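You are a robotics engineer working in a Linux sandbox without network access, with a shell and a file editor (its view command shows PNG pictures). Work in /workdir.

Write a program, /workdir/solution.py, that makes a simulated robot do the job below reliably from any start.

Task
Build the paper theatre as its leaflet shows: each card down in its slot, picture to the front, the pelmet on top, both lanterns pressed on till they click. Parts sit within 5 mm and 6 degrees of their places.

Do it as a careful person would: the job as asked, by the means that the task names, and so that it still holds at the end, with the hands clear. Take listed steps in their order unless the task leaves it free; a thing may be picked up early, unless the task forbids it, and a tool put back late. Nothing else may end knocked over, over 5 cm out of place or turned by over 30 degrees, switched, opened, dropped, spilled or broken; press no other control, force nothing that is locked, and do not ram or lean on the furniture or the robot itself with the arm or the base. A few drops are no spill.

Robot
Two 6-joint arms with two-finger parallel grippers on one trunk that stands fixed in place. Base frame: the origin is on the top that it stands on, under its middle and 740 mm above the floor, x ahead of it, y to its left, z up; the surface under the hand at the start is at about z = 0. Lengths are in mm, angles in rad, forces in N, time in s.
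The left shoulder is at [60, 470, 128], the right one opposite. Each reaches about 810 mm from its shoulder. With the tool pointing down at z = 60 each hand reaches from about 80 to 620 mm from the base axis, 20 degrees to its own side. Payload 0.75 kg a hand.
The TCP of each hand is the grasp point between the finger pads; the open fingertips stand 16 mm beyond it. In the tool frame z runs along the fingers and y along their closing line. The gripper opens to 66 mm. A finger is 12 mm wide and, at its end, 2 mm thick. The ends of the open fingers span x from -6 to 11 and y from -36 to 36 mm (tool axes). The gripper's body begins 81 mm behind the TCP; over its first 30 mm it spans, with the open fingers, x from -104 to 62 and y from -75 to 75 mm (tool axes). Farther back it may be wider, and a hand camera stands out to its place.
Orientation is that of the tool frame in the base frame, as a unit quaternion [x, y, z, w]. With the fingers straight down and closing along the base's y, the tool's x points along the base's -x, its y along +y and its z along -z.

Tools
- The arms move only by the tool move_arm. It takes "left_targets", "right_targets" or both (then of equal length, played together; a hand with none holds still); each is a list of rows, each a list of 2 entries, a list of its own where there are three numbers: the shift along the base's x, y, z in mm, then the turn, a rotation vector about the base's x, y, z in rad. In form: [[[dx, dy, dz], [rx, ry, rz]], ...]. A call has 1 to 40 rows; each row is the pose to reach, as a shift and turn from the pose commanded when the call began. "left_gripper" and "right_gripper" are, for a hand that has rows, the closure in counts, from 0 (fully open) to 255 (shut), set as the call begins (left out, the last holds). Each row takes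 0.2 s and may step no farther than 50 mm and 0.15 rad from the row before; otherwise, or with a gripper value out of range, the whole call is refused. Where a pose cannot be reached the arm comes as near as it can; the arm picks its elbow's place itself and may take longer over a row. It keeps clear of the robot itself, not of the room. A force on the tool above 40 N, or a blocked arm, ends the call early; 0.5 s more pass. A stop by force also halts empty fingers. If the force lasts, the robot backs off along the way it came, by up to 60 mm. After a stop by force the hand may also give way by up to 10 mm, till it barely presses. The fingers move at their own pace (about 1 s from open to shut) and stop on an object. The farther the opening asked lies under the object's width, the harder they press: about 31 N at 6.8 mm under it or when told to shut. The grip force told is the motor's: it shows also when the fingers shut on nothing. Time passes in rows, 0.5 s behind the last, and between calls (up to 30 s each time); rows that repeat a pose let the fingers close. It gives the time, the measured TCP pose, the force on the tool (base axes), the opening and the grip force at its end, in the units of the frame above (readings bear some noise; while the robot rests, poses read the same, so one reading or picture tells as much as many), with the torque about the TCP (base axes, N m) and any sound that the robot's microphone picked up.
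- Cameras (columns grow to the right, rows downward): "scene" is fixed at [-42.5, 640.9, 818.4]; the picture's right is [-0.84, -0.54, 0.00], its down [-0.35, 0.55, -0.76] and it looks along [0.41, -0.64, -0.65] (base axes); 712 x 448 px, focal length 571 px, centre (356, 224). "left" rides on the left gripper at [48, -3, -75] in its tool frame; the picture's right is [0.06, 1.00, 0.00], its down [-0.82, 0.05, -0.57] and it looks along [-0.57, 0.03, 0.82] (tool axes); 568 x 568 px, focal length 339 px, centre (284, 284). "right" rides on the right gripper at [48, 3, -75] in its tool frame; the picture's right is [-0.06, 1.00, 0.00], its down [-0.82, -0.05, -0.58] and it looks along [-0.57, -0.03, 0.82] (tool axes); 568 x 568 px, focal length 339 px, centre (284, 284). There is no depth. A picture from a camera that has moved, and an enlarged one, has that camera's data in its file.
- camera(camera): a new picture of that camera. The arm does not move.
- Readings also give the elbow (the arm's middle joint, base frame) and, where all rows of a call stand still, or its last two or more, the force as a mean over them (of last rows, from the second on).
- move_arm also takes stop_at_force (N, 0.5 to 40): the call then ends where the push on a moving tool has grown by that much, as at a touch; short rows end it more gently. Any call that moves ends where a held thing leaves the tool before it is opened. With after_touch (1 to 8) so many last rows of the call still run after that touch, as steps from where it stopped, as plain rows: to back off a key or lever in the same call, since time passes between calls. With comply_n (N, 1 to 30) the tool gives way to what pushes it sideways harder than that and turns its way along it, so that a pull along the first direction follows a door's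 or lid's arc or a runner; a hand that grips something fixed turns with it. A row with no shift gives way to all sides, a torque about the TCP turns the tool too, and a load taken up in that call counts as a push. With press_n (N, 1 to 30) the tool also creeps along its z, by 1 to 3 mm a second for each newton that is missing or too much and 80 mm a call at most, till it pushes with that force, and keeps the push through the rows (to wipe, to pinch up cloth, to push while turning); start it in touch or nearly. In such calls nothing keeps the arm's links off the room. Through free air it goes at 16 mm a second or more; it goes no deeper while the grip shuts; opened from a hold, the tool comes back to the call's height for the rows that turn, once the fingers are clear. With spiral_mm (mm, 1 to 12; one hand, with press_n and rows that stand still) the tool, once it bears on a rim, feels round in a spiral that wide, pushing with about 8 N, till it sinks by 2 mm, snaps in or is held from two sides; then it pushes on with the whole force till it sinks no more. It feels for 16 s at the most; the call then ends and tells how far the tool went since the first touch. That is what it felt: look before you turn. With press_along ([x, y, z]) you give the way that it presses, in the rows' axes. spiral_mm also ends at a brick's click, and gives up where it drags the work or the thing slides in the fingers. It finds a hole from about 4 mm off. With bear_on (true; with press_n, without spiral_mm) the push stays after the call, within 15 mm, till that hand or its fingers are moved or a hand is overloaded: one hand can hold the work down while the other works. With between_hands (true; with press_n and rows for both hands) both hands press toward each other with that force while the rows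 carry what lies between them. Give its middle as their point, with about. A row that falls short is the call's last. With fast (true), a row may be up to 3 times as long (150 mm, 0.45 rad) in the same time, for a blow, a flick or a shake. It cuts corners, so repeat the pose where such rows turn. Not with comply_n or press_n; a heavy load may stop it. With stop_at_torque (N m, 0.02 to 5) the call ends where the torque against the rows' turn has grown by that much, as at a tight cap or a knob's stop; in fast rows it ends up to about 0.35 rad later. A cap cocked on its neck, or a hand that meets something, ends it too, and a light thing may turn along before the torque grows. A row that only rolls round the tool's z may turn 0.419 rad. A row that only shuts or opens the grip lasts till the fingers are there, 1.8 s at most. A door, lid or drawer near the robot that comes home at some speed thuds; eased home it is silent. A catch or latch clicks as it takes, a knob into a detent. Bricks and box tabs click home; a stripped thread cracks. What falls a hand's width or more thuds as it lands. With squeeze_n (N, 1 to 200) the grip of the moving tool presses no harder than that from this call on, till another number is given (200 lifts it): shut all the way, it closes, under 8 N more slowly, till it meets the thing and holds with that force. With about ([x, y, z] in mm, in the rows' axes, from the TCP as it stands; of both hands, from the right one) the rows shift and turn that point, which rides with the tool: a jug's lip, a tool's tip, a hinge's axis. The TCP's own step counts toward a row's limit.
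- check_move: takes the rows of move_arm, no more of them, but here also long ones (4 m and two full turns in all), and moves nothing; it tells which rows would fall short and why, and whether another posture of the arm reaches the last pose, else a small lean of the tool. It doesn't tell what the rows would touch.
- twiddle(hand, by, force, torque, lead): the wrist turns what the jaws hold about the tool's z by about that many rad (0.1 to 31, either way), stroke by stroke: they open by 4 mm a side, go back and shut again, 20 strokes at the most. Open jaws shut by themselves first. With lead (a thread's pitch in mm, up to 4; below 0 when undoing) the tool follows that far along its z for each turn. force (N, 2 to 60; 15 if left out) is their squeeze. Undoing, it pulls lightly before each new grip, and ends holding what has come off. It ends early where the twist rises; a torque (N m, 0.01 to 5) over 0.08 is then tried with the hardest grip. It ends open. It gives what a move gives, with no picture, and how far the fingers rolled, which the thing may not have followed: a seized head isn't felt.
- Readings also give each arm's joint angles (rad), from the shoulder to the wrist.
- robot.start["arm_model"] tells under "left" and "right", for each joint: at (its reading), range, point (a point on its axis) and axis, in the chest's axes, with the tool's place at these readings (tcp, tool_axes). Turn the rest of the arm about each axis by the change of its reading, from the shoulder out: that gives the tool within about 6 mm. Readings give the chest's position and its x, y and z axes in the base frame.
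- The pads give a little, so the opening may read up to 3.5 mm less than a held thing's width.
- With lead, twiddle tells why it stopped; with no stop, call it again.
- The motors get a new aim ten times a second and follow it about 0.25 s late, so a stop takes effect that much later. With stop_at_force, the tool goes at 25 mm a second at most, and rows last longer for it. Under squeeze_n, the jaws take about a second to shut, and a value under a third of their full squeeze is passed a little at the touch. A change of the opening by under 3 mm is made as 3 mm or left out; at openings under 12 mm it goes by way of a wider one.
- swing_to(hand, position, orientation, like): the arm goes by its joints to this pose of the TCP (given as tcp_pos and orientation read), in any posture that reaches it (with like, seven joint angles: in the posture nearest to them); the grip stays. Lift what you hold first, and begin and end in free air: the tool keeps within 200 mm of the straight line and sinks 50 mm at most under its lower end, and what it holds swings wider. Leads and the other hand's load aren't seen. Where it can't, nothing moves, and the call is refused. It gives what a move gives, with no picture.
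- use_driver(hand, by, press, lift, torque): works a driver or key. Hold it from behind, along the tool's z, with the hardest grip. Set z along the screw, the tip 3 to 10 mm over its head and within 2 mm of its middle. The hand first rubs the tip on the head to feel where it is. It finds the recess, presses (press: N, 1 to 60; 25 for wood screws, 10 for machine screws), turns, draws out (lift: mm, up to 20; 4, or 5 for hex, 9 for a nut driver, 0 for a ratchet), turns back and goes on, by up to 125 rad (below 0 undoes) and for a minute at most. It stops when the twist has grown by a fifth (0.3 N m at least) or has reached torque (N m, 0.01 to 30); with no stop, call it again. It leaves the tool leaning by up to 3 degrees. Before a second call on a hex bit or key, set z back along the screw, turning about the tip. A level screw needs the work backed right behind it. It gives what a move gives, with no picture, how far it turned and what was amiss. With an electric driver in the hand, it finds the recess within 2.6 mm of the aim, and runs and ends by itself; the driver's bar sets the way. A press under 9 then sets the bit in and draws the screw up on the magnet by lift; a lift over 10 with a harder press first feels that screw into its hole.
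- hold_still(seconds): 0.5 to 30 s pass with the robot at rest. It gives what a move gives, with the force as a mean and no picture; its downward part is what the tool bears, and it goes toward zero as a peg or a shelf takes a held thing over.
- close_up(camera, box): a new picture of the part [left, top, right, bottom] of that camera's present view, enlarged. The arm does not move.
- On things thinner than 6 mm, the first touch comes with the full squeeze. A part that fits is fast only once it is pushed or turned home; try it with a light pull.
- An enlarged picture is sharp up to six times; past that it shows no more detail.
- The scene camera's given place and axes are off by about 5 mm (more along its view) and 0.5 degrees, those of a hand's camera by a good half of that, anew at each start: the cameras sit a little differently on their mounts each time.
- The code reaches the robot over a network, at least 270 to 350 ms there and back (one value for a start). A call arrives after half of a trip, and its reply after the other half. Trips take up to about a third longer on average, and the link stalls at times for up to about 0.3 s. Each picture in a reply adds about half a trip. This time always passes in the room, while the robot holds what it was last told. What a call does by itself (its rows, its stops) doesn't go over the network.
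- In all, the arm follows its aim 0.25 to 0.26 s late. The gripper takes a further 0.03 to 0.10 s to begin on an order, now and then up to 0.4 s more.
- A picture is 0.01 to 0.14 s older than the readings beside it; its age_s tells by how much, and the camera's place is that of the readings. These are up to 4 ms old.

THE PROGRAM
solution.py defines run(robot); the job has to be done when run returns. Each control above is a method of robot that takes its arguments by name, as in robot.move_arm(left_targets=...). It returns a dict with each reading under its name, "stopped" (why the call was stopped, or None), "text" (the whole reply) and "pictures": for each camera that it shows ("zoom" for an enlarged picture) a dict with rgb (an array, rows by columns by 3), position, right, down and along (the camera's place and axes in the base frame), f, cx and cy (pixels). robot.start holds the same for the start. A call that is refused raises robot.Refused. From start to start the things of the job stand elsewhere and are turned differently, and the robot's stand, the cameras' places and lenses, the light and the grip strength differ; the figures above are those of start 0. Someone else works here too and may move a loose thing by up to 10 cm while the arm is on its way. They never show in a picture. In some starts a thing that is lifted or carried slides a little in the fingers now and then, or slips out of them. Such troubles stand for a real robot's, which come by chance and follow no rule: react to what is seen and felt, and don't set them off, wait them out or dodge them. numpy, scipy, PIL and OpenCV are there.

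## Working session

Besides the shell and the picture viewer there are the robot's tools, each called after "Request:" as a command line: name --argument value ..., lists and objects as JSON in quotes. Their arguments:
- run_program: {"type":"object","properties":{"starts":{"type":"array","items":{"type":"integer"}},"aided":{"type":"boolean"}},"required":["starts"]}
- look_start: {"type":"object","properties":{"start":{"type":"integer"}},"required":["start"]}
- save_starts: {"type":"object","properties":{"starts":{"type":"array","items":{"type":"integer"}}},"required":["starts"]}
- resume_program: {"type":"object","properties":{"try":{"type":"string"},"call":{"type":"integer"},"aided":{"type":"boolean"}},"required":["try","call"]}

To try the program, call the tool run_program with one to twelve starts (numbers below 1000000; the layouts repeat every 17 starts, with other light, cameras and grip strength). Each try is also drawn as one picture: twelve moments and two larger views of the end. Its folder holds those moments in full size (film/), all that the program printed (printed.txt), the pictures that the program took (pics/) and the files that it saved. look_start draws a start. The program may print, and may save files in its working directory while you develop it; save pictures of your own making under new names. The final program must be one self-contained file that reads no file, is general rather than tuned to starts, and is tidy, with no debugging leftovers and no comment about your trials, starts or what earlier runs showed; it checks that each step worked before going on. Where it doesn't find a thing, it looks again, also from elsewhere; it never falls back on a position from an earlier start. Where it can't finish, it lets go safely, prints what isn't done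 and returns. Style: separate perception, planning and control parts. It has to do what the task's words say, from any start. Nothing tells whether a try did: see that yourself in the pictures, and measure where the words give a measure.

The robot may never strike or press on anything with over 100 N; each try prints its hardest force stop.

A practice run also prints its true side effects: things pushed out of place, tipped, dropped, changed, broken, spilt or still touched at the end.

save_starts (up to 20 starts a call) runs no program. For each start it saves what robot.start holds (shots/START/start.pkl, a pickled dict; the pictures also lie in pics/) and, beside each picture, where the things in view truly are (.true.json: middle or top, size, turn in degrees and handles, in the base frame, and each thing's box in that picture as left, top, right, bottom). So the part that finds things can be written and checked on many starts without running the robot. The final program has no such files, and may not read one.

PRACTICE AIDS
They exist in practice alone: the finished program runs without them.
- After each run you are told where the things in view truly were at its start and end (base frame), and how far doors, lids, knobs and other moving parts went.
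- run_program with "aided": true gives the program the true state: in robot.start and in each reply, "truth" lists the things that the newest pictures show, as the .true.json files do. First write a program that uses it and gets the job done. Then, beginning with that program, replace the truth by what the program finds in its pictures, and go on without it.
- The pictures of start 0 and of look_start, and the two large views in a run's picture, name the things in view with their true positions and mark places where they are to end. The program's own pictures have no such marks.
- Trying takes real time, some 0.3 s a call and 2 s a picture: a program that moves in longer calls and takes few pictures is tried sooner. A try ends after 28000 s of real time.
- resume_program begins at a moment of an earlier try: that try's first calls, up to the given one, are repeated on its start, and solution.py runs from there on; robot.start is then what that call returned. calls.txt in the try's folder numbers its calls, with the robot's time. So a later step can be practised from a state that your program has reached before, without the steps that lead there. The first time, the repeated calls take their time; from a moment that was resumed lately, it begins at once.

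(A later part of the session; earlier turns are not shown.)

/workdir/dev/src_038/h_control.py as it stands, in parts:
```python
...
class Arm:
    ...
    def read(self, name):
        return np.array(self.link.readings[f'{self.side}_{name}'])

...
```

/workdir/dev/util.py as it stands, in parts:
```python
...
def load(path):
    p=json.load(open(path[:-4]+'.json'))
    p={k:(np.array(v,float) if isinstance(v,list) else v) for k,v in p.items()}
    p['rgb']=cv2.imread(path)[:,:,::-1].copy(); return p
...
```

```bash
cd /workdir && cat > dev/col.py <<'EOF'
import glob,pickle,re,cv2,numpy as np,os,sys
np.set_printoptions(precision=2,suppress=True,linewidth=170)
out=[]
for d in sorted(glob.glob('runs/03[3-9]_start*')):
    try: notes=open(d+'/notes.txt').read()
    except: continue
    idx=[int(m) for m in re.findall(r'\[(\d+)\]\s+peg',notes)]
    if not idx: continue
    st,L=pickle.load(open(d+'/log.pkl','rb')); seen=set()
    for i in idx:
        if L[i-2][0]!='camera': continue
        side=L[i-2][1]['camera']
        if side in seen: continue
        seen.add(side)
        rgb=cv2.imdecode(list(L[i-2][2]['pictures'].values())[0]['rgb'],1).astype(np.float32)
        sm=cv2.GaussianBlur(rgb,(0,0),1)+3
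        box=sm[175:240,245:325]
        r,g,b=box.transpose(2,0,1); v=(g-b)
        m=v>=np.percentile(v,96)
        lan=np.median(box[m],0)
        p90=np.percentile(rgb,90,axis=(0,1)); p97=np.percentile(rgb,97,axis=(0,1))
        out.append((d,side,lan,p90,p97,rgb.mean((0,1))))
pickle.dump(out,open('dev/col.pkl','wb'))
EOF
time python3 dev/col.py; python3 - <<'EOF'
import pickle,numpy as np
np.set_printoptions(precision=2,suppress=True,linewidth=170)
o=pickle.load(open('/workdir/dev/col.pkl','rb'))
A=np.array([[l[1]/l[0],l[2]/l[1],(l[1]-l[2])/p[0],p[1]/p[0],p[2]/p[1],q[1]/q[0],q[2]/q[1],m[1]/m[0],m[2]/m[1],p[0]] for d,s,l,p,q,m in o])
print(len(o)); print('lan g/r, lan b/g, viv, p90 g/r, p90 b/g, p97 g/r, p97 b/g, mean g/r, mean b/g, p90')
for q in (0,2,10,50,90,98,100): print(q,np.percentile(A,q,axis=0))
for k in (3,5,7): r=A[:,0]/A[:,k]; print(k,np.percentile(r,[0,2,10,50,90,98,100]),r.std()/r.mean())
print(A[:,0].std()/A[:,0].mean())
for i in np.argsort(A[:,0])[:8]: print(o[i][0],o[i][1],A[i])
for i in np.argsort(A[:,0])[-5:]: print(o[i][0],o[i][1],A[i])
for i in np.argsort(A[:,1])[-5:]: print(o[i][0],o[i][1],A[i])
for i in np.argsort(A[:,2])[:5]: print(o[i][0],o[i][1],A[i])
EOF
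```

```text
78
lan g/r, lan b/g, viv, p90 g/r, p90 b/g, p97 g/r, p97 b/g, mean g/r, mean b/g, p90
0 [  0.63   0.05   0.41   0.72   0.65   0.78   0.73   0.67   0.54 152.  ]
2 [  0.69   0.05   0.43   0.79   0.69   0.84   0.74   0.74   0.57 166.08]
10 [  0.7    0.05   0.43   0.8    0.69   0.86   0.76   0.76   0.58 172.7 ]
50 [  0.72   0.05   0.46   0.83   0.72   0.89   0.79   0.78   0.61 188.5 ]
90 [  0.74   0.06   0.49   0.86   0.74   0.92   0.81   0.81   0.63 207.2 ]
98 [  0.77   0.06   0.5    0.88   0.76   0.97   0.83   0.84   0.65 230.06]
100 [  0.79   0.06   0.51   0.88   0.76   0.98   0.84   0.86   0.65 240.  ]
3 [0.84 0.84 0.85 0.87 0.89 0.9  0.9 ] 0.0158979
5 [0.79 0.79 0.8  0.81 0.84 0.85 0.86] 0.01915813
7 [0.91 0.91 0.92 0.92 0.94 0.94 0.94] 0.008145749
0.028933803
runs/039_start98 right [  0.63   0.05   0.41   0.72   0.65   0.78   0.73   0.67   0.54 198.  ]
runs/038_start84 right [  0.68   0.05   0.43   0.8    0.7    0.84   0.76   0.74   0.59 206.  ]
runs/037_start76 right [  0.69   0.05   0.43   0.78   0.69   0.83   0.75   0.74   0.57 188.  ]
runs/035_start56 right [  0.69   0.05   0.43   0.8    0.71   0.84   0.78   0.75   0.59 216.  ]
runs/038_start81 right [  0.7    0.05   0.44   0.81   0.71   0.87   0.79   0.76   0.58 189.  ]
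runs/034_start49 right [  0.7    0.05   0.44   0.81   0.7    0.86   0.77   0.76   0.58 199.  ]
runs/036_start5 right [  0.7    0.05   0.44   0.83   0.72   0.86   0.76   0.76   0.61 189.  ]
runs/034_start51 right [  0.7    0.05   0.45   0.82   0.72   0.87   0.78   0.76   0.62 188.  ]
runs/035_start59 right [  0.75   0.05   0.47   0.87   0.73   0.92   0.81   0.81   0.62 200.  ]
runs/035_start61 right [  0.75   0.05   0.46   0.85   0.73   0.9    0.8    0.8    0.62 176.  ]
runs/033_start34 right [  0.77   0.05   0.51   0.88   0.76   0.96   0.83   0.83   0.64 183.  ]
runs/038_start73 right [  0.78   0.05   0.49   0.88   0.74   0.98   0.81   0.86   0.62 171.  ]
runs/037_start73 right [  0.79   0.05   0.49   0.88   0.74   0.98   0.8    0.86   0.62 171.  ]
runs/037_start70 right [  0.74   0.06   0.47   0.85   0.74   0.92   0.82   0.8    0.64 188.  ]
runs/036_start4 right [  0.74   0.06   0.46   0.85   0.76   0.93   0.83   0.81   0.65 172.  ]
runs/035_start58 right [  0.72   0.06   0.45   0.83   0.72   0.9    0.79   0.79   0.61 222.  ]
runs/033_start40 right [  0.72   0.06   0.47   0.83   0.71   0.89   0.79   0.78   0.61 152.  ]
runs/037_start67 right [  0.71   0.06   0.45   0.8    0.7    0.88   0.77   0.76   0.59 190.  ]
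runs/039_start98 right [  0.63   0.05   0.41   0.72   0.65   0.78   0.73   0.67   0.54 198.  ]
runs/037_start76 right [  0.69   0.05   0.43   0.78   0.69   0.83   0.75   0.74   0.57 188.  ]
runs/038_start84 right [  0.68   0.05   0.43   0.8    0.7    0.84   0.76   0.74   0.59 206.  ]
runs/039_start95 right [  0.72   0.05   0.43   0.83   0.7    0.86   0.78   0.77   0.58 203.  ]
runs/038_start80 right [  0.71   0.05   0.43   0.84   0.71   0.86   0.76   0.77   0.6  182.  ]
real	0m6.846s
user	0m3.909s
sys	0m2.460s
```

```bash
cd /workdir && cat src/f_percept.py; grep -n "View(" src/*.py
```

```text
# ======================================================================================================
# Perception: the arms' true poses, and the things on the table
# ======================================================================================================


def placement(x, y, yaw, height):
    return pose([x, y, height], turn(Z * yaw))


def level(board, height=STAGE_TOP):
    return placement(*board[:2, 3], rotvec_of(board[:3, :3])[2], height)


class Calibration:
    """Where an arm's tool and camera truly are, given the angles that its motors read."""
    SPREADS = np.r_[[0.07] * 6, spread(3, 0.6), spread(1.5, 0.3)]

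    def __init__(self, chain, mount):
        self.chain, self.told_mount, self.mount = chain, mount, mount
        self.adopt(np.zeros(18))

    def adopt(self, errors):
        self.offsets, self.base, self.flange = errors[:6], twist(errors[6:12]), twist(errors[12:])

    def tool(self, joints):
        return self.base @ self.chain.forward(joints + self.offsets) @ self.flange

    def camera(self, joints):
        return self.tool(joints) @ self.mount

    def joints(self, tool, seed):
        solved = self.chain.solve(inverse(self.base) @ tool @ inverse(self.flange), seed + self.offsets)
        return None if solved is None else solved - self.offsets

    def learn_mount(self, views, opening):
        """Finds the camera's place on the hand from the outline of the fingers, which is all that these views share."""
        blend = View({**views[0].picture, 'rgb': np.mean([view.rgb for view in views], axis=0)}, None)
        sight = Sight(blend, finger_edges(opening), lambda error: inverse(self.told_mount @ twist(error)))
        fit = locate(sight, spread([2, 2, 4], 0.3), [spread(Z * depth, 0) for depth in range(-12, 13, 2)], 30, tries=2)
        if fit.shares[0] > 0.8:
            self.mount = self.told_mount @ twist(fit.unknowns)
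        return fit.shares[0] > 0.8

    def learn_arm(self, sightings, stage):
        """Fits the arm's errors to sightings of the stage. Gives the stage's pose and each sighting's misfit."""
        guess = np.r_[stage[:2, 3], rotvec_of(stage[:3, :3])[2]]
        weights = [np.linalg.cholesky(np.linalg.inv(0.1 * doubt + np.diag(spread(0.15, 0.03) ** 2))).T
                   for _, _, doubt in sightings]

        def misfits(values):
            self.adopt(values[3:] * self.SPREADS)
            board = placement(*(guess + values[:3] * [100, 100, 1]), STAGE_TOP)
            return board, np.array([weight @ gap(np.eye(4), inverse(board @ camera) @ self.camera(joints))
                                    for (joints, camera, _), weight in zip(sightings, weights)])

        best = least_squares(lambda values: np.r_[misfits(values)[1].ravel(), values], np.zeros(21), ftol=1e-4).x
        board, misfit = misfits(best)
        return board, np.linalg.norm(misfit, axis=1)


def visible(view, edges, where, solids):
    """Those edges of a thing at this pose that no solid hides from the camera."""
    return edges[edges.moved(where).seen_from(view.camera[:3, 3], solids)]


def shown(view, card, where, solids):
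    return visible(view, card.edges_from(apply(inverse(where), view.camera[:3, 3])), where, solids)


def sight_of(view, edges, where):
    """A sight whose unknowns shift and turn the thing in its own frame."""
    relative = inverse(view.camera) @ where
    return Sight(view, edges, lambda change: relative @ twist(change))


def pixels_per_mm(view, where):
    return view.focal / np.linalg.norm(where[:3, 3] - view.camera[:3, 3])


def planar_guesses(spacing, count, yaw_deg, heights=(0,)):
    steps = spacing * (np.arange(count) - (count - 1) / 2)
    return [np.array([x, y, z, 0, 0, yaw]) for x in steps for y in steps for z in heights
            for yaw in np.radians(3 * np.arange(-(yaw_deg // 3), yaw_deg // 3 + 1))]


def discover_stage(view, near):
    """The stage's rough pose, searched for widely by a camera whose own pose is only roughly known."""
    sight = sight_of(view, SLOT_RIMS[::2], near)
    fit = locate(sight, spread([200, 200, 15], [4, 4, 30]), planar_guesses(110, 5, 30, (-12, 12)),
                 70 * pixels_per_mm(view, near), shrink=2, tries=6)
    in_view = view.holds(sight.pixels(fit.unknowns)).mean()
    return near @ twist(fit.unknowns) if fit.shares[0] * in_view > 0.6 else None


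def sight_stage(view, stage, solids):
    """The camera's pose in the frame of the bare stage, with its covariance, or None."""
    sight = Sight(view, visible(view, SLOT_RIMS, stage, solids),
                  lambda error: inverse(view.camera @ twist(error)) @ stage)
    guesses = [np.r_[0, 0, depth, 0, 0, roll] for depth in (-12, 0, 12) for roll in np.radians(np.arange(-9, 9.1, 1.5))]
    fit = locate(sight, spread(12, 4), guesses, 70, tries=2)
    if fit.shares[0] * view.holds(sight.pixels(fit.unknowns)).sum() < 0.6 * len(SLOT_RIMS):
        return None
    return inverse(sight.place(fit.unknowns)), fit.doubt


def stage_edges(eye, solids):
    """The stage's edges that show from a point in its frame. Its top is brighter than its sides, and it is redder
    than the open table, in shadow too."""
    rim = STAGE.rim
    facing = ((eye - rim.points) * np.cross(Z, rim.along)).sum(1) > 0
    near, outline = rim[facing], rim[~facing & (rim.along[:, 0] == 0)] + rim[facing].moved(pose(-Z * STAGE_TOP))
    edges = (SLOT_RIMS + replace(near, floor=near.floor + 0.7)
             + replace(outline, along=-outline.along, floor=outline.floor + 0.7, tone=np.full(len(outline), HUE)))
    return edges[edges.seen_from(eye, solids)]


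def find_stage(view, near, solids, reach):
    """The stage's pose as this camera has it, or None."""
    to_stage = inverse(near)
    edges = stage_edges(apply(to_stage, view.camera[:3, 3]), [solid.moved(to_stage) for solid in solids])
    beyond_border = reach * pixels_per_mm(view, near) * (reach > 10)
    edges = edges[view.holds(view.project(apply(near, edges.points)), -beyond_border)]
    if len(edges) < 20:
        return None
    found, share = find_board(view, edges, near, reach, min(reach // 2, 21))
    note('  stage', gap(near, found) * [1, 1, 1, 57, 57, 57], share, len(edges))
    return found if share > (0.55 if reach < 10 else 0.7) else None


def rack_edges(number):
    edges = RACK.rim
    for card, rack, slot, _ in CARD_STEPS:
        if rack == number:
            edges += card.edges[::4].moved(pose([*slot, 0]))
    return edges


def find_board(view, edges, near, reach, yaw_deg):
    """The pose of a level board that lies within this reach of where it is expected, and the share of it seen."""
    count = int(np.ceil(reach / 55))
    fit = locate(sight_of(view, edges, near), spread([reach, reach, 0.4], [0.1, 0.1, yaw_deg + 1]),
                 planar_guesses(110, count, yaw_deg), min(reach, 70) * pixels_per_mm(view, near),
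                 shrink=1 if count == 1 else 2, tries=count ** 2)
    found = near @ twist(fit.unknowns)
    return found, fit.shares[0] * view.holds(view.project(apply(found, edges.points))).mean()


def find_standing(view, card, near, solids, reach=6):
    """The pose of a card in a slot, where it may lean, and the share of it seen; None where it is hidden."""
    edges = shown(view, card, near, solids)
    if len(edges) < 25:
        return near, None
    guesses = [np.r_[0, 0, 0, 0, lean, 0] for lean in np.radians(np.arange(-3, 3.1, 0.5))]
    fit = locate(sight_of(view, edges, near), spread([0.5, 1, 1], [0.7, 2, 0.7]), guesses,
                 reach * pixels_per_mm(view, near))
    return near @ twist(fit.unknowns), fit.shares[0]


def find_held(view, card, tool, hold, solids):
    """The pose of a card in the tool's frame, and the share of it seen. It can slide and swing between the fingers."""
    pinch = apply(inverse(hold), FINGERTIP)
    relative = inverse(view.camera) @ tool @ hold

    def slid(change):
        return pose(pinch + change[:3], turn(change[3:])) @ pose(-pinch)

    edges = shown(view, card, tool @ hold, solids)
    if len(edges) < 25:
        return hold, 0.0
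    eye = np.abs(inverse(relative)[:2, 3])
    doubt = spread(0.4 * X * (eye[1] > 2 * eye[0]), 0)    # nearly edge on, a shift across its plane looks like a slide
    guesses = [np.r_[0, 0, 0, swing, 0, 0] for swing in np.radians(np.arange(-20, 20.1, 2))]
    fit = locate(Sight(view, edges, lambda change: relative @ slid(change)), np.maximum(card.slip, doubt), guesses,
                 14 * pixels_per_mm(view, tool @ hold), shrink=2, tries=2)
    return hold @ slid(fit.unknowns), fit.shares[0]


def edge_on_lines(card, eye):
    """The points of a card that make its lines in a view from nearly within its plane."""
    rays = (card.border - eye)[:, 1:]
    middle = unit(rays.mean(0))
    sectors = np.round(np.arctan2(rays @ (middle[::-1] * [1, -1]), rays @ middle) / 0.008)
    order = np.lexsort((np.linalg.norm(rays, axis=1), sectors))
    first = np.flatnonzero(np.diff(sectors[order], prepend=-np.inf))
    near, far = card.border[order[first]], card.border[order[np.r_[first[1:], 0] - 1]]
    face = X * card.thickness / 2 * np.sign(eye[0])
    return np.r_[near + face, near - face, (far + face)[:len(far) * (abs(eye[0]) > card.thickness / 2)]]


def squared(hold):
    """The nearest pose in the tool's frame at which a card's plane lies midway between the fingers."""
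    pinch, closing = apply(inverse(hold), FINGERTIP), hold[1, :3] * np.sign(hold[1, 0])
    return hold @ pose(pinch, turn(np.cross(X, closing))) @ pose(pinch * [0, -1, -1])


def find_plane(view, card, tool, hold, solids):
    """The card's pose in the tool's frame, with its plane as the hand's own camera sees it, edge on. The fingers
    leave it little play, so a fit that is weak or asks for more has caught on something else and is not used."""
    hold = squared(hold)
    pinch, where = apply(inverse(hold), FINGERTIP), tool @ hold
    points = edge_on_lines(card, apply(inverse(where), view.camera[:3, 3]))
    pixels = view.project(apply(where, points))
    hidden = np.any([solid.hides(view.camera[:3, 3], apply(where, points), 0.3) for solid in solids], axis=0)
    seen = view.holds(pixels, 12) & ~hidden
    points, pixels = points[seen], pixels[seen]
    across = view.project(apply(where, points + X)) - pixels
    normal, offsets = unit(across.mean(0)), np.arange(-16, 16.01, 0.125)
    contrast = view.contrast(pixels, normal, offsets)
    levers = np.c_[np.ones(len(points)), points[:, 2] - pinch[2], pinch[1] - points[:, 1]] * (across @ normal)[:, None]
    spreads, best = np.array([0.15, 0.005, 0.007]), np.zeros(3)
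    for width in (2.5, 0.3):
        trials = best + box(*[np.linspace(-width, width, 21)] * 3) * spreads
        columns = np.clip(np.round((trials @ levers.T - offsets[0]) * 8).astype(int), 0, len(offsets) - 1)
        scores = contrast[np.arange(len(points)), columns].mean(1)
        best = trials[np.argmax(scores - 0.004 * ((trials / spreads) ** 2).sum(1))]
    note('  plane', best * [1, 57.3, 57.3], scores.max(), len(points))
    if scores.max() < 0.33 or np.abs(best / spreads).max() > 2.5:
        return hold
    return hold @ pose(pinch + X * best[0], turn([0, best[1], best[2]])) @ pose(-pinch)
src/f_percept.py:37:        blend = View({**views[0].picture, 'rgb': np.mean([view.rgb for view in views], axis=0)}, None)
src/f_percept2.py:81:    looks, found = LanternView(view), []
src/f_percept2.py:103:        looks = LanternView(view, near)
src/f_percept2.py:113:    looks = [LanternView(view, tool @ hold) for view in views]
src/h_control.py:41:        self.lens = View(start['pictures'][side], None)
src/h_control.py:71:            return View(self.link.call('camera', camera=self.side)['pictures'][self.side], camera)
src/h_control.py:76:        return View(self.link.call('close_up', camera=self.side, box=corners)['pictures']['zoom'], camera)
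```

```bash
cd /workdir && cat src/h_control.py
```

```text
# ======================================================================================================
# Control: the arms, their grippers and their cameras
# ======================================================================================================

PLAY = np.array([0.002, 0.017, 0.007, 0.002, 0.003, 0.002])   # how far friction lets each joint trail its aim
ROW_SHIFT, ROW_TURN, MOST_ROWS = 48.0, 0.14, 40
SINKING_DRAG = 8.0    # N: the most that friction alone shows of upward force while a hand sinks
FIRM_TOUCH = 14.0     # N beyond that


class Link:
    """The robot, its latest readings and the clicks that it has heard."""

    def __init__(self, robot):
        self.robot, self.readings, self.clicks = robot, robot.start, 0

    def call(self, name, **arguments):
        try:
            reply = getattr(self.robot, name)(**arguments)
        except self.robot.Refused as refusal:
            raise Trouble(f'the robot refused a call: {refusal}') from refusal
        if 'left_tcp_pos' in reply:
            self.readings = reply
        self.clicks += any(sound in str(reply.get('heard')) for sound in ('click', 'snap'))
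        note('HEARD', reply['heard']) if reply.get('heard') else None
        return reply


def camera_pose(picture):
    axes = np.c_[picture['right'], picture['down'], picture['along']]
    return pose(picture['position'], Rotation.from_matrix(axes).as_matrix())


class Arm:
    """One arm. Its poses are true ones: it makes up for its calibration and for the friction in its joints."""

    def __init__(self, link, side):
        start = link.robot.start
        self.link, self.side = link, side
        self.chain = Chain(start['arm_model'][side], pose(start['chest position']))
        self.lens = View(start['pictures'][side], None)
        self.calibration = Calibration(self.chain, inverse(self.told_tool()) @ camera_pose(start['pictures'][side]))
        self.aim = self.joints
        self.sag = np.zeros(6)

    def read(self, name):
        return np.array(self.link.readings[f'{self.side}_{name}'])

    def told_tool(self):
        return pose(self.read('tcp_pos'), Rotation.from_quat(self.read('orientation')).as_matrix())

    @property
    def joints(self):
        """The joint angles, worked out from the tool's pose, which is read more finely."""
        angles = self.read('joint angles')[self.chain.moving]
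        solved = self.chain.solve(self.told_tool(), angles)
        return angles if solved is None else solved

    @property
    def tool(self):
        return self.calibration.tool(self.joints)

    @property
    def opening(self):
        return float(self.read('gripper_width'))

    def look(self, points=None, margin=20.0):
        """A new view, enlarged to these points if any are given."""
        camera = self.calibration.camera(self.joints)
        if points is None:
            return View(self.link.call('camera', camera=self.side)['pictures'][self.side], camera)
        pixels = self.lens.pixels(apply(inverse(camera), points + margin * unit(points - points.mean(0))))
        half = np.clip(np.ptp(pixels, axis=0).max() / 2, self.lens.size[0] / 10, self.lens.size[0] / 2)
        middle = np.clip((pixels.min(0) + pixels.max(0)) / 2, half, self.lens.size - half)
        corners = [int(value) for value in np.r_[middle - half, middle + half]]
        return View(self.link.call('close_up', camera=self.side, box=corners)['pictures']['zoom'], camera)

    def rows_between(self, start, end):
        """Joint aims from one to the other, no farther apart than rows may be."""
        for count in itertools.count(1):
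            aims = np.linspace(start, end, count + 1)
            tools = [self.chain.forward(aim) for aim in aims]
            steps = np.array([gap(*pair) for pair in zip(tools, tools[1:])]).reshape(-1, 2, 3)
            if (np.linalg.norm(steps, axis=2) < [ROW_SHIFT, ROW_TURN]).all():
                return list(aims[1:])

    def targets(self, aims):
        """The rows that lead from the present command through these joint aims."""
        origin, rows = self.chain.forward(self.aim), [np.zeros((2, 3))]
        for aim in aims:
            shift, rotvec = gap(origin, self.chain.forward(aim)).reshape(2, 3)
            alike = [rotvec, rotvec - 2 * np.pi * unit(rotvec)]
            rows.append(np.array([shift, min(alike, key=lambda other: np.linalg.norm(other - rows[-1][1]))]))
        return {f'{self.side}_targets': [row.tolist() for row in rows[1:]]}

    def may_pass(self, postures):
        """Asks the robot whether it would take the arm through these postures."""
        aims = [aim for start, end in zip([self.aim] + postures, postures) for aim in np.linspace(start, end, 11)[1:]]
        return not any('fall short' in key for key in self.link.call('check_move', **self.targets(aims)))

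    def send(self, aims, **options):
        """Commands these joint aims, in as many calls as it takes."""
        rows = [row for start, end in zip([self.aim] + aims, aims) for row in self.rows_between(start, end)]
        for first in range(0, len(rows), MOST_ROWS):
            batch, lead = rows[first:first + MOST_ROWS], self.aim - self.joints
            reply = self.link.call('move_arm', **self.targets(batch), **options)
            if any('out of reach' in key for key in reply):
                self.aim = self.joints + np.clip(lead, -PLAY, PLAY)
                raise Barred(f'the {self.side} arm is barred from where it was sent')
            self.aim = self.joints if reply['stopped'] else batch[-1]
            if reply['stopped']:
                break
        return reply

    def closure(self, opening):
        if opening is None:
            return {}
        return {f'{self.side}_gripper': int(np.clip(round(255 * (1 - opening / FULL_OPENING)), 0, 255))}

    def grip(self, opening, rows=2):
        """Sets the fingers. The robot may give up a pose that the arm was pressing toward, which does no harm."""
        with suppress(Barred):
            self.send([self.aim] * rows, **self.closure(opening))

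    def drive(self, path, free=True, rest=1, **options):
        """Takes the joints through these angles, leading each by its play. In free air it learns how they sag."""
        joints, aims = self.joints, []
        lead = np.clip((self.aim - joints - self.sag) / PLAY, -1, 1)
        for goal in path:
            before, lead = lead, np.where(np.abs(goal - joints) > 0.0005, np.sign(goal - joints), lead)
            if not aims and np.abs((lead - before) * PLAY).max() > 0.01:
                aims.append(joints + self.sag + lead * PLAY)
            aims.append(goal + self.sag + lead * PLAY)
            joints = goal
        reply = self.send(aims + aims[-1:] * rest, **options)
        if reply['stopped']:
            raise Trouble(f'the {self.side} arm was {reply["stopped"]}')
        if free:
            self.sag = self.sag + 0.7 * np.where(np.abs(lead) == 1, joints - self.joints, 0)

    def follow(self, tools, step=40.0, **options):
        """Moves the tool through these poses in straight lines."""
        self.drive(straight(self.calibration, self.joints, tools, step), **options)

    def nudge(self, point, shift, rotvec=(0, 0, 0)):
        """Shifts a point that rides with the tool. The wrist follows turns only coarsely, so none is added unasked."""
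        command, jacobian = self.chain.jacobian(self.aim)
        at = self.calibration.tool(self.aim) @ pose(point)
        slopes = np.array([gap(at, self.calibration.tool(self.aim + step) @ pose(point))[:3]
                           for step in 1e-3 * np.linalg.inv(jacobian).T]).T * 1e3
        change = np.r_[np.linalg.solve(slopes[:, :3], shift - slopes[:, 3:] @ rotvec), rotvec]
        aim = self.chain.solve(nudged(command, change), self.aim)
        if aim is None:
            raise Trouble(f'the {self.side} arm cannot reach that far')
        rows = list(np.linspace(self.aim, aim, int(np.linalg.norm(shift) / 2.5) + 2)[1:])
        return self.send(rows + [aim])

    def miss(self, tool, point):
        """The shift and turn that would bring the tool, at a point that rides with it, to this pose."""
        return gap(self.tool @ pose(point), tool @ pose(point))

    def sidle(self, shift, across):
        """Makes good a shift along one direction by way of the waist, which moves most finely."""
        tangent = unit(np.cross(Z, self.tool[:3, 3] - self.chain.points[0]))
        step = np.clip(shift / (tangent @ across), -4, 4)
        self.nudge(FINGERTIP, tangent * (step + 0.3 * np.sign(step)))

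    def trim(self, tool, point, across, leeway=(0.02, 0.02, 0.02)):
        """Comes down close to a pose, turned as that within the leeway, and sets it right along one direction."""
        self.follow([shifted(tool, Z * 3)], step=12)
        for count in range(12):
            miss = self.miss(tool, point)
            note('    trim', miss * [1, 1, 1, 57, 57, 57])
            turns, sideways = np.abs(miss[3:]) / leeway, abs(miss[:3] @ np.cross(Z, across))
            if count < 8 and (turns.max() > 1 or miss[2] < -3.5 or sideways > 1.8):
                self.nudge(point, miss[:3] * [0.8, 0.8, 0.6 * (miss[2] < -1.5)], miss[3:] * (turns > 0.6))
            elif abs(miss[:3] @ across) > 0.6:
                self.sidle(miss[:3] @ across, across)
            else:
                break

    def bears(self, force=0.0):
        return self.read('contact_force')[2] > SINKING_DRAG + force

    def lower(self, point, target, slack=1.0, steer=0.5, leeway=0.0):
        """Lowers a point that rides with the tool to a target, or till it bears on something, and steers out this
        share of any drift beyond the leeway. Gives what is left."""
        now, lag = apply(self.tool, point), 0.0
        stride = max(3.0, 0.01 * np.linalg.norm(now[:2] - self.chain.points[0, :2]))
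        for _ in range(int((now[2] - target[2]) / stride) + 8):
            if now[2] < target[2] + 0.8 or lag > 1.5 * slack * stride or self.bears(FIRM_TOUCH):
                break
            step, drift = min(stride, now[2] - target[2] + 1), (now - target)[:2]
            stopped = self.nudge(point, np.r_[steer * (np.clip(drift, -leeway, leeway) - drift), -step])['stopped']
            before, now = now, apply(self.tool, point)
            lag = np.inf if stopped else max(0.0, lag + step + now[2] - before[2]) * self.bears()
            note('    lower', now - target, lag, self.read('contact_force'))
        return now[2] - target[2]

    def press(self, point, target, force):
        """Presses a point that rides with the tool down toward a target, till this force or a click."""
        clicks = self.link.clicks
        for _ in range(22):
            miss = target - apply(self.tool, point)
            if self.link.clicks > clicks or self.bears(force) or miss[2] > 0:
                break
            if self.nudge(point, np.r_[miss[:2] - np.clip(miss[:2], -0.4, 0.4), -1.3])['stopped']:
                break
            note('    press', apply(self.tool, point) - target, self.opening, self.read('contact_force'))
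```

```bash
cd /workdir && cat src/i_crew.py src/k_build.py
```

```text
# ======================================================================================================
# The job: both arms together, and getting to know the table
# ======================================================================================================

SURVEY_VIEWS = 7
LOOKOUTS = [('right', 290, -110), ('left', 290, 110), ('right', 330, -330), ('left', 330, 330)]


def note(*words):
    pass


def persist(action, tries=3):
    """Does something again if it runs into trouble."""
    for _ in range(tries - 1):
        with suppress(Trouble):
            return action()
        note('AGAIN')
    return action()


class Crew:
    """Both arms, and what they know of the table."""

    def __init__(self, robot):
        self.link = Link(robot)
        self.arms = {side: Arm(self.link, side) for side in ARM_SIGN}
        self.world = World()

    def calibrations(self):
        return {side: arm.calibration for side, arm in self.arms.items()}

    def other(self, arm):
        return self.arms['left' if arm.side == 'right' else 'right']

    def arm_beside(self, where):
        return self.arms['left' if where[1, 3] > self.world.stage.pose[1, 3] else 'right']

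    def hiders(self, viewer, *without):
        """What may stand in this arm's line of sight."""
        other = self.other(viewer)
        return (self.world.solids(self.world.stage, *without) + [TRUNK] + finger_solids(viewer.tool, viewer.opening)
                + hand_solids(other.tool, other.opening))

    def rise(self, arm):
        if raised(arm.tool, self.world.ceiling())[2, 3] - arm.tool[2, 3] > 15:
            path = straight(arm.calibration, arm.joints, [shifted(arm.tool, Z * 15)], 25)
            arm.drive(path + ascent(arm.calibration, path[-1], self.world.ceiling(), 25), free=False)

    def permits(self, side, tool):
        """Whether the robot's own guard, which is wider than an arm's base, lets the hand come down to this pose."""
        if clearance(apply(tool, hand_skin(FULL_OPENING)), ARM_BASES, 60) >= 60:
            return True
        arm = self.arms[side]
        nearer = shifted(tool, 5 * unit((arm.chain.points[0] - tool[:3, 3]) * [1, 1, 0]) - 3 * Z)
        postures = [posture(self.world, arm.calibration, at) for at in (raised(nearer, self.world.ceiling()), nearer)]
        return all(joints is not None for joints in postures) and arm.may_pass(postures)

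    def park(self, arm):
        parked = pose([280, ARM_SIGN[arm.side] * 480, 290], np.c_[-X, Y, -Z])
        self.travel(arm, posture(self.world, arm.calibration, parked), make_way=False, rest=0)

    def travel(self, arm, goal, opening=FULL_OPENING, make_way=True, rest=4):
        """Takes an empty hand over everything to this posture; the other arm makes way if it must."""
        for tries_left in (2, 1, 0):
            path, other = route(self.world, arm.calibration, arm.joints, goal), self.other(arm)
            if not path:
                raise Trouble(f'the {arm.side} arm has no clear way')
            passed = np.vstack([arm_points(arm.calibration, joints) for joints in path[::2] + [goal]])
            if make_way and not apart(passed, arm_points(other.calibration, other.joints)):
                self.park(other)
            arm.sag = np.zeros(6)
            try:
                arm.drive(path, rest=rest, **arm.closure(opening))
                break
            except Trouble:
                if not tries_left or arm.joints[2] > STRETCHED + 0.25:
                    raise
        if np.abs(arm.miss(arm.calibration.tool(goal), FINGERTIP) / spread(45, 12)).max() > 1:
            raise Trouble(f'the {arm.side} arm did not get where it was sent')

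    def within_reach(self, arm, goals):
        """Those of these postures that the arm has a way to, each from where it then is."""
        return (goal for goal in goals if route(self.world, arm.calibration, arm.joints, goal))

    def vantages(self, arm, edges, solids=(), *limits, **demands):
        return self.within_reach(arm, vantages(self.world, arm.calibration, edges, list(solids), *limits, **demands))

    def viewers(self, edges, solids=()):
        """Brings the hands' cameras, one after the other, to see these edges. Yields each arm."""
        nearer = self.arm_beside(pose(edges.points.mean(0)))
        for arm in (nearer, self.other(nearer)):
            goal = next(self.vantages(arm, edges, solids, elevations=(38, 50, 62)), None)
            if goal is not None:
                self.travel(arm, goal)
                yield arm

    def stage_seen(self, arm, hiders):
        """The stage's pose as this arm's camera has it, or None. It is searched for widely if it has been moved."""
        stage = self.world.stage
        found = find_stage(arm.look(stage.solid.corners, 10), stage.pose, hiders, 6)
        return find_stage(arm.look(), stage.pose, hiders, 110) if found is None else found


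class Survey:
    """Finds the stage, learns the arms' errors from it, and finds the racks."""

    def __init__(self, crew):
        self.crew, self.world = crew, crew.world

    def discover_stage(self):
        for side, x, y in LOOKOUTS:
            arm, near = self.crew.arms[side], placement(x, y, 0, STAGE_TOP)
            tool = looking(arm.calibration, near[:3, 3], 35 * ARM_SIGN[side], 68, 430, 8)
            for goal in self.crew.within_reach(arm, [posture(self.world, arm.calibration, tool)]):
                self.crew.travel(arm, goal)
                found = discover_stage(arm.look(), near)
                if found is not None:
                    return level(found)
        raise Trouble('the stage is nowhere in sight')

    def calibrate(self, arm, stage):
        """Learns the arm's errors from views of the stage. Gives the stage's pose as this arm has it."""
        calibration, views, sightings = arm.calibration, [], []
        for goal in self.crew.within_reach(arm, survey_postures(self.world, calibration, ARM_SIGN[arm.side], stage)):
            self.crew.travel(arm, goal)
            view, joints = arm.look(), arm.joints
            views.append(view)
            mounted = calibration.learn_mount(views, arm.opening)
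            view.camera = calibration.camera(joints)
            seen = sight_stage(view, stage, finger_solids(arm.tool, arm.opening)) if mounted else None
            if seen is None:
                note('not seen', mounted)
                if len(views) - len(sightings) > 5:
                    break
                continue
            sightings.append((joints, *seen))
            stage, misfits = calibration.learn_arm(sightings, stage)
            if misfits.max() > 25:
                raise Trouble('the stage has been moved')
            if len(sightings) == SURVEY_VIEWS:
                note('calibrate', arm.side, stage[:3, 3], misfits)
                return stage
        raise Trouble(f'the {arm.side} camera does not see the stage well enough')

    def find_racks(self):
        racks = {}
        for side, aside in (('left', 240), ('right', -240), ('left', 400), ('right', -400)):
            arm, near = self.crew.arms[side], self.world.stage.pose @ pose([20, aside, RACK_TOP - STAGE_TOP])
            goal = next(self.crew.vantages(arm, RACK.rim.moved(near)), None)
            if goal is None:
                continue
            self.crew.travel(arm, goal)
            view = arm.look()
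            found, share, number = max([(*find_board(view, rack_edges(number), near, 160, 21), number)
                                        for number in {0, 1} - set(racks)], key=lambda entry: entry[1])
            note('rack', number, found[:3, 3], share)
            if share > 0.5:
                racks[number] = Thing(RACK, level(found, RACK_TOP))
            if len(racks) == 2:
                return racks
        raise Trouble('the racks are not in sight')

    def calibrate_arms(self):
        """Calibrates both arms by the stage, which must stand still meanwhile. Gives its pose."""
        right, left = self.crew.arms['right'], self.crew.arms['left']
        for arm in (right, left):
            arm.calibration.adopt(np.zeros(18))
        self.crew.park(left)
        stage = self.calibrate(right, self.discover_stage())
        last_post = right.joints
        stage_for_left = self.calibrate(left, stage)
        left.calibration.base = stage @ inverse(stage_for_left) @ left.calibration.base
        self.crew.travel(right, last_post)
        if find_stage(right.look(), stage, finger_solids(right.tool, right.opening), 4) is None:
            raise Trouble('the stage has been moved')
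        return stage

    def carry_out(self):
        world = self.world
        world.stage = Thing(STAGE, persist(self.calibrate_arms))
        world.things.append(world.stage)
        racks = persist(self.find_racks)
        world.cards = [Thing(card, pose([*slot, 0]), racks[rack]) for card, rack, slot, _ in CARD_STEPS]
        world.pelmet = Thing(PELMET, pose(PELMET_SLOT), racks[1])
        world.things += [racks[0], racks[1], *world.cards, world.pelmet]
        world.walls[0] = min(world.walls[0], racks[1].pose[1, 3] - RACK_TO_WALL)
        world.surveyed = True
# ======================================================================================================
# The job: the leaflet's steps
# ======================================================================================================


class Builder:
    def __init__(self, robot):
        self.crew = Crew(robot)
        self.world = self.crew.world
        self.lanterns = []    # those that were last seen loose

    def find_stage_again(self):
        stage = self.world.stage
        for arm in self.crew.viewers(Edges.of([ring(130, 0)], 15).moved(stage.pose)):
            found = self.crew.stage_seen(arm, self.crew.hiders(arm))
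            if found is not None:
                stage.local = level(found)
                return
        raise Trouble('the stage is nowhere in sight')

    def find_card_again(self, card):
        for arm in self.crew.viewers(card.kind.edges.moved(card.pose), self.world.solids(card, card.board)):
            view = arm.look(card.solid.corners, 40)
            share = find_standing(view, card.kind, card.pose, self.crew.hiders(arm, card), reach=10)[1]
            note('again', card.kind.name, share)
            if share and share > 0.5:
                return
        raise Trouble(f'the {card.kind.name} is no longer in its slot')

    def spot_lantern(self, looks_before):
        """Looks for a loose lantern, each time from elsewhere: where one was last, then round the boards."""
        world, crew = self.world, self.crew
        world.things = [thing for thing in world.things if thing.kind is not LANTERN or thing.board is world.stage]
        taken = [thing.pose[:3, 3] for thing in world.things if thing.kind is LANTERN]
        places = [lantern.pose[:3, 3] for lantern in self.lanterns if lantern.board is None][:1]
        places += [apply(world.pelmet.board.pose, [x, y, 0]) for x, y in ((-80, 0), (-140, 90), (-120, -90))]
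        places += [apply(world.stage.pose, [x, y, 0]) for x, y in ((-130, -50), (0, -50), (-130, 80))]
        for place in places:
            arm, area = crew.arm_beside(pose(place)), Edges.of([ring(70, 0) + place], 15)
            posts = list(itertools.islice(crew.vantages(arm, area, elevations=(50, 62)), 12))
            if not posts:
                continue
            crew.travel(arm, posts[5 * looks_before % len(posts)])
            found = [Thing(LANTERN, where) for where in find_lanterns(arm.look(), world.floors_at, place, 200)
                     if all(np.linalg.norm(where[:3, 3] - peg) > 12 for peg in taken)]
            if found:
                world.things += found
                found.sort(key=lambda one: (not upright(one.pose), np.linalg.norm(one.pose[:3, 3] - place)))
                self.lanterns = found
                return
        raise Trouble('a lantern is nowhere in sight')

    def attempt(self, plan, *details):
        """Plans a handling and carries it out. Gives what went wrong, if anything did, once the hand is free again."""
        handling = None
        try:
            handling = plan(self.crew, *details)
            return handling.carry_out()
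        except FAULTS as fault:
            note('FAULT', fault, _traceback.format_exc()[-400:] if not isinstance(fault, Trouble) else '')
            if handling:
                handling.abandon()
            return fault

    def fit_lantern(self, peg):
        fault, looks = None, itertools.count()
        for _ in range(12):
            if not isinstance(fault, Misjudged):
                persist(lambda: self.spot_lantern(next(looks)))
            lantern = self.lanterns[0]
            if not upright(lantern.pose):
                fault = self.attempt(Righting, lantern) or Trouble('a lantern does not stand up')
                continue
            fault = self.attempt(LanternErrand, lantern, pose([*peg, 0]))
            if fault is None:
                return
            if lantern.board is not None:
                break
            if not isinstance(fault, Misjudged):
                self.find_stage_again()
        raise fault

    def fit_card(self, errand, card, place):
        for _ in range(4):
            fault = self.attempt(errand, card, pose(place))
            if fault is None:
                return
            self.find_stage_again()
            self.find_card_again(card)
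        raise fault

    def steps(self):
        """The leaflet's steps: what each is called, and what does it."""
        cards = [(card.name, lambda i=i, slot=slot: self.fit_card(CardErrand, self.world.cards[i], [*slot, 0]))
                 for i, (card, _, _, slot) in enumerate(CARD_STEPS)]
        return ([('lantern', functools.partial(self.fit_lantern, peg)) for peg in PEGS] + cards
                + [('pelmet', lambda: self.fit_card(PelmetErrand, self.world.pelmet, PELMET_PLACE))])

    def build(self):
        left = self.steps()
        try:
            Survey(self.crew).carry_out()
            while left:
                left[0][1]()
                left.pop(0)
        except FAULTS as fault:
            note('GIVE UP', _traceback.format_exc()[-600:])
            print(f'Stopped: {fault}. Not done: {", ".join(name for name, _ in left)}.')
        else:
            print('The theatre is built.')
        self.stand_back()

    def stand_back(self):
        for arm in self.crew.arms.values():
            try:
                self.crew.park(arm)
            except FAULTS as fault:
                print(f'The {arm.side} arm stays where it is: {fault}.')


def run(robot):
    Builder(robot).build()
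```

```bash
cd /workdir && cat > dev/col2.py <<'EOF'
import glob,pickle,re,cv2,numpy as np
np.set_printoptions(precision=3,suppress=True,linewidth=170)
o={(d,s):(l,p,q,m) for d,s,l,p,q,m in pickle.load(open('dev/col.pkl','rb'))}
rows=[];ims=[]
for d in sorted(glob.glob('runs/03[3-9]_start*')):
    st,L=pickle.load(open(d+'/log.pkl','rb'))
    for side in ('left','right'):
        rgb=cv2.imdecode(st['pictures'][side]['rgb'],1).astype(np.float32)
        px=rgb.reshape(-1,3); g=px[:,1]
        m=(g>np.percentile(g,60))&(px.max(1)<250)
        a=np.median(px[m,1]/px[m,0]); b=np.median(px[m,2]/px[m,1])
        lan=o.get((d,side))
        rows.append((side=='left',a,b,np.percentile(px[:,0],90),lan[3][1]/lan[3][0] if lan else np.nan,lan[3][2]/lan[3][1] if lan else np.nan))
        if d[-2:] in('98','73','88') and d[5:8]!='037': ims.append(cv2.resize(rgb,(284,284)))
A=np.array(rows)
for left in (0,1):
    B=A[A[:,0]==left]
    print(left)
    for q in (0,2,10,50,90,98,100): print(q,np.nanpercentile(B[:,1:4],q,axis=0))
B=A[~np.isnan(A[:,4])]
print('g/r: raw sd',B[:,4].std()/B[:,4].mean(),'balanced',(B[:,4]/B[:,1]).std()/(B[:,4]/B[:,1]).mean(),np.ptp(B[:,4]/B[:,1]))
print('b/g: raw sd',B[:,5].std()/B[:,5].mean(),'balanced',(B[:,5]/B[:,2]).std()/(B[:,5]/B[:,2]).mean(),np.ptp(B[:,5]/B[:,2]))
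cv2.imwrite('view/a.png',np.vstack([np.hstack(ims[0::2]),np.hstack(ims[1::2])])[:,:,::-1])
EOF
python3 dev/col2.py
```

```text
0
0 [  0.834   0.768 162.   ]
2 [  0.875   0.773 174.   ]
10 [  0.893   0.791 183.1  ]
50 [  0.931   0.851 204.5  ]
90 [  0.974   0.913 233.9  ]
98 [  1.012   0.927 247.   ]
100 [  1.048   0.938 251.   ]
1
0 [  0.841   0.774 175.   ]
2 [  0.881   0.8   179.62 ]
10 [  0.907   0.807 192.2  ]
50 [  0.947   0.903 213.   ]
90 [  0.991   0.939 234.   ]
98 [  1.      0.952 242.9  ]
100 [  1.018   0.955 255.   ]
g/r: raw sd 0.031167018737004143 balanced 0.027187450233892237 0.07446044119981043
b/g: raw sd 0.03526922134162931 balanced 0.05783027048019129 0.1478031127701308[ WARN:0@6.501] global loadsave.cpp:1063 imwrite_ Unsupported depth image for selected encoder is fallbacked to CV_8U.
```

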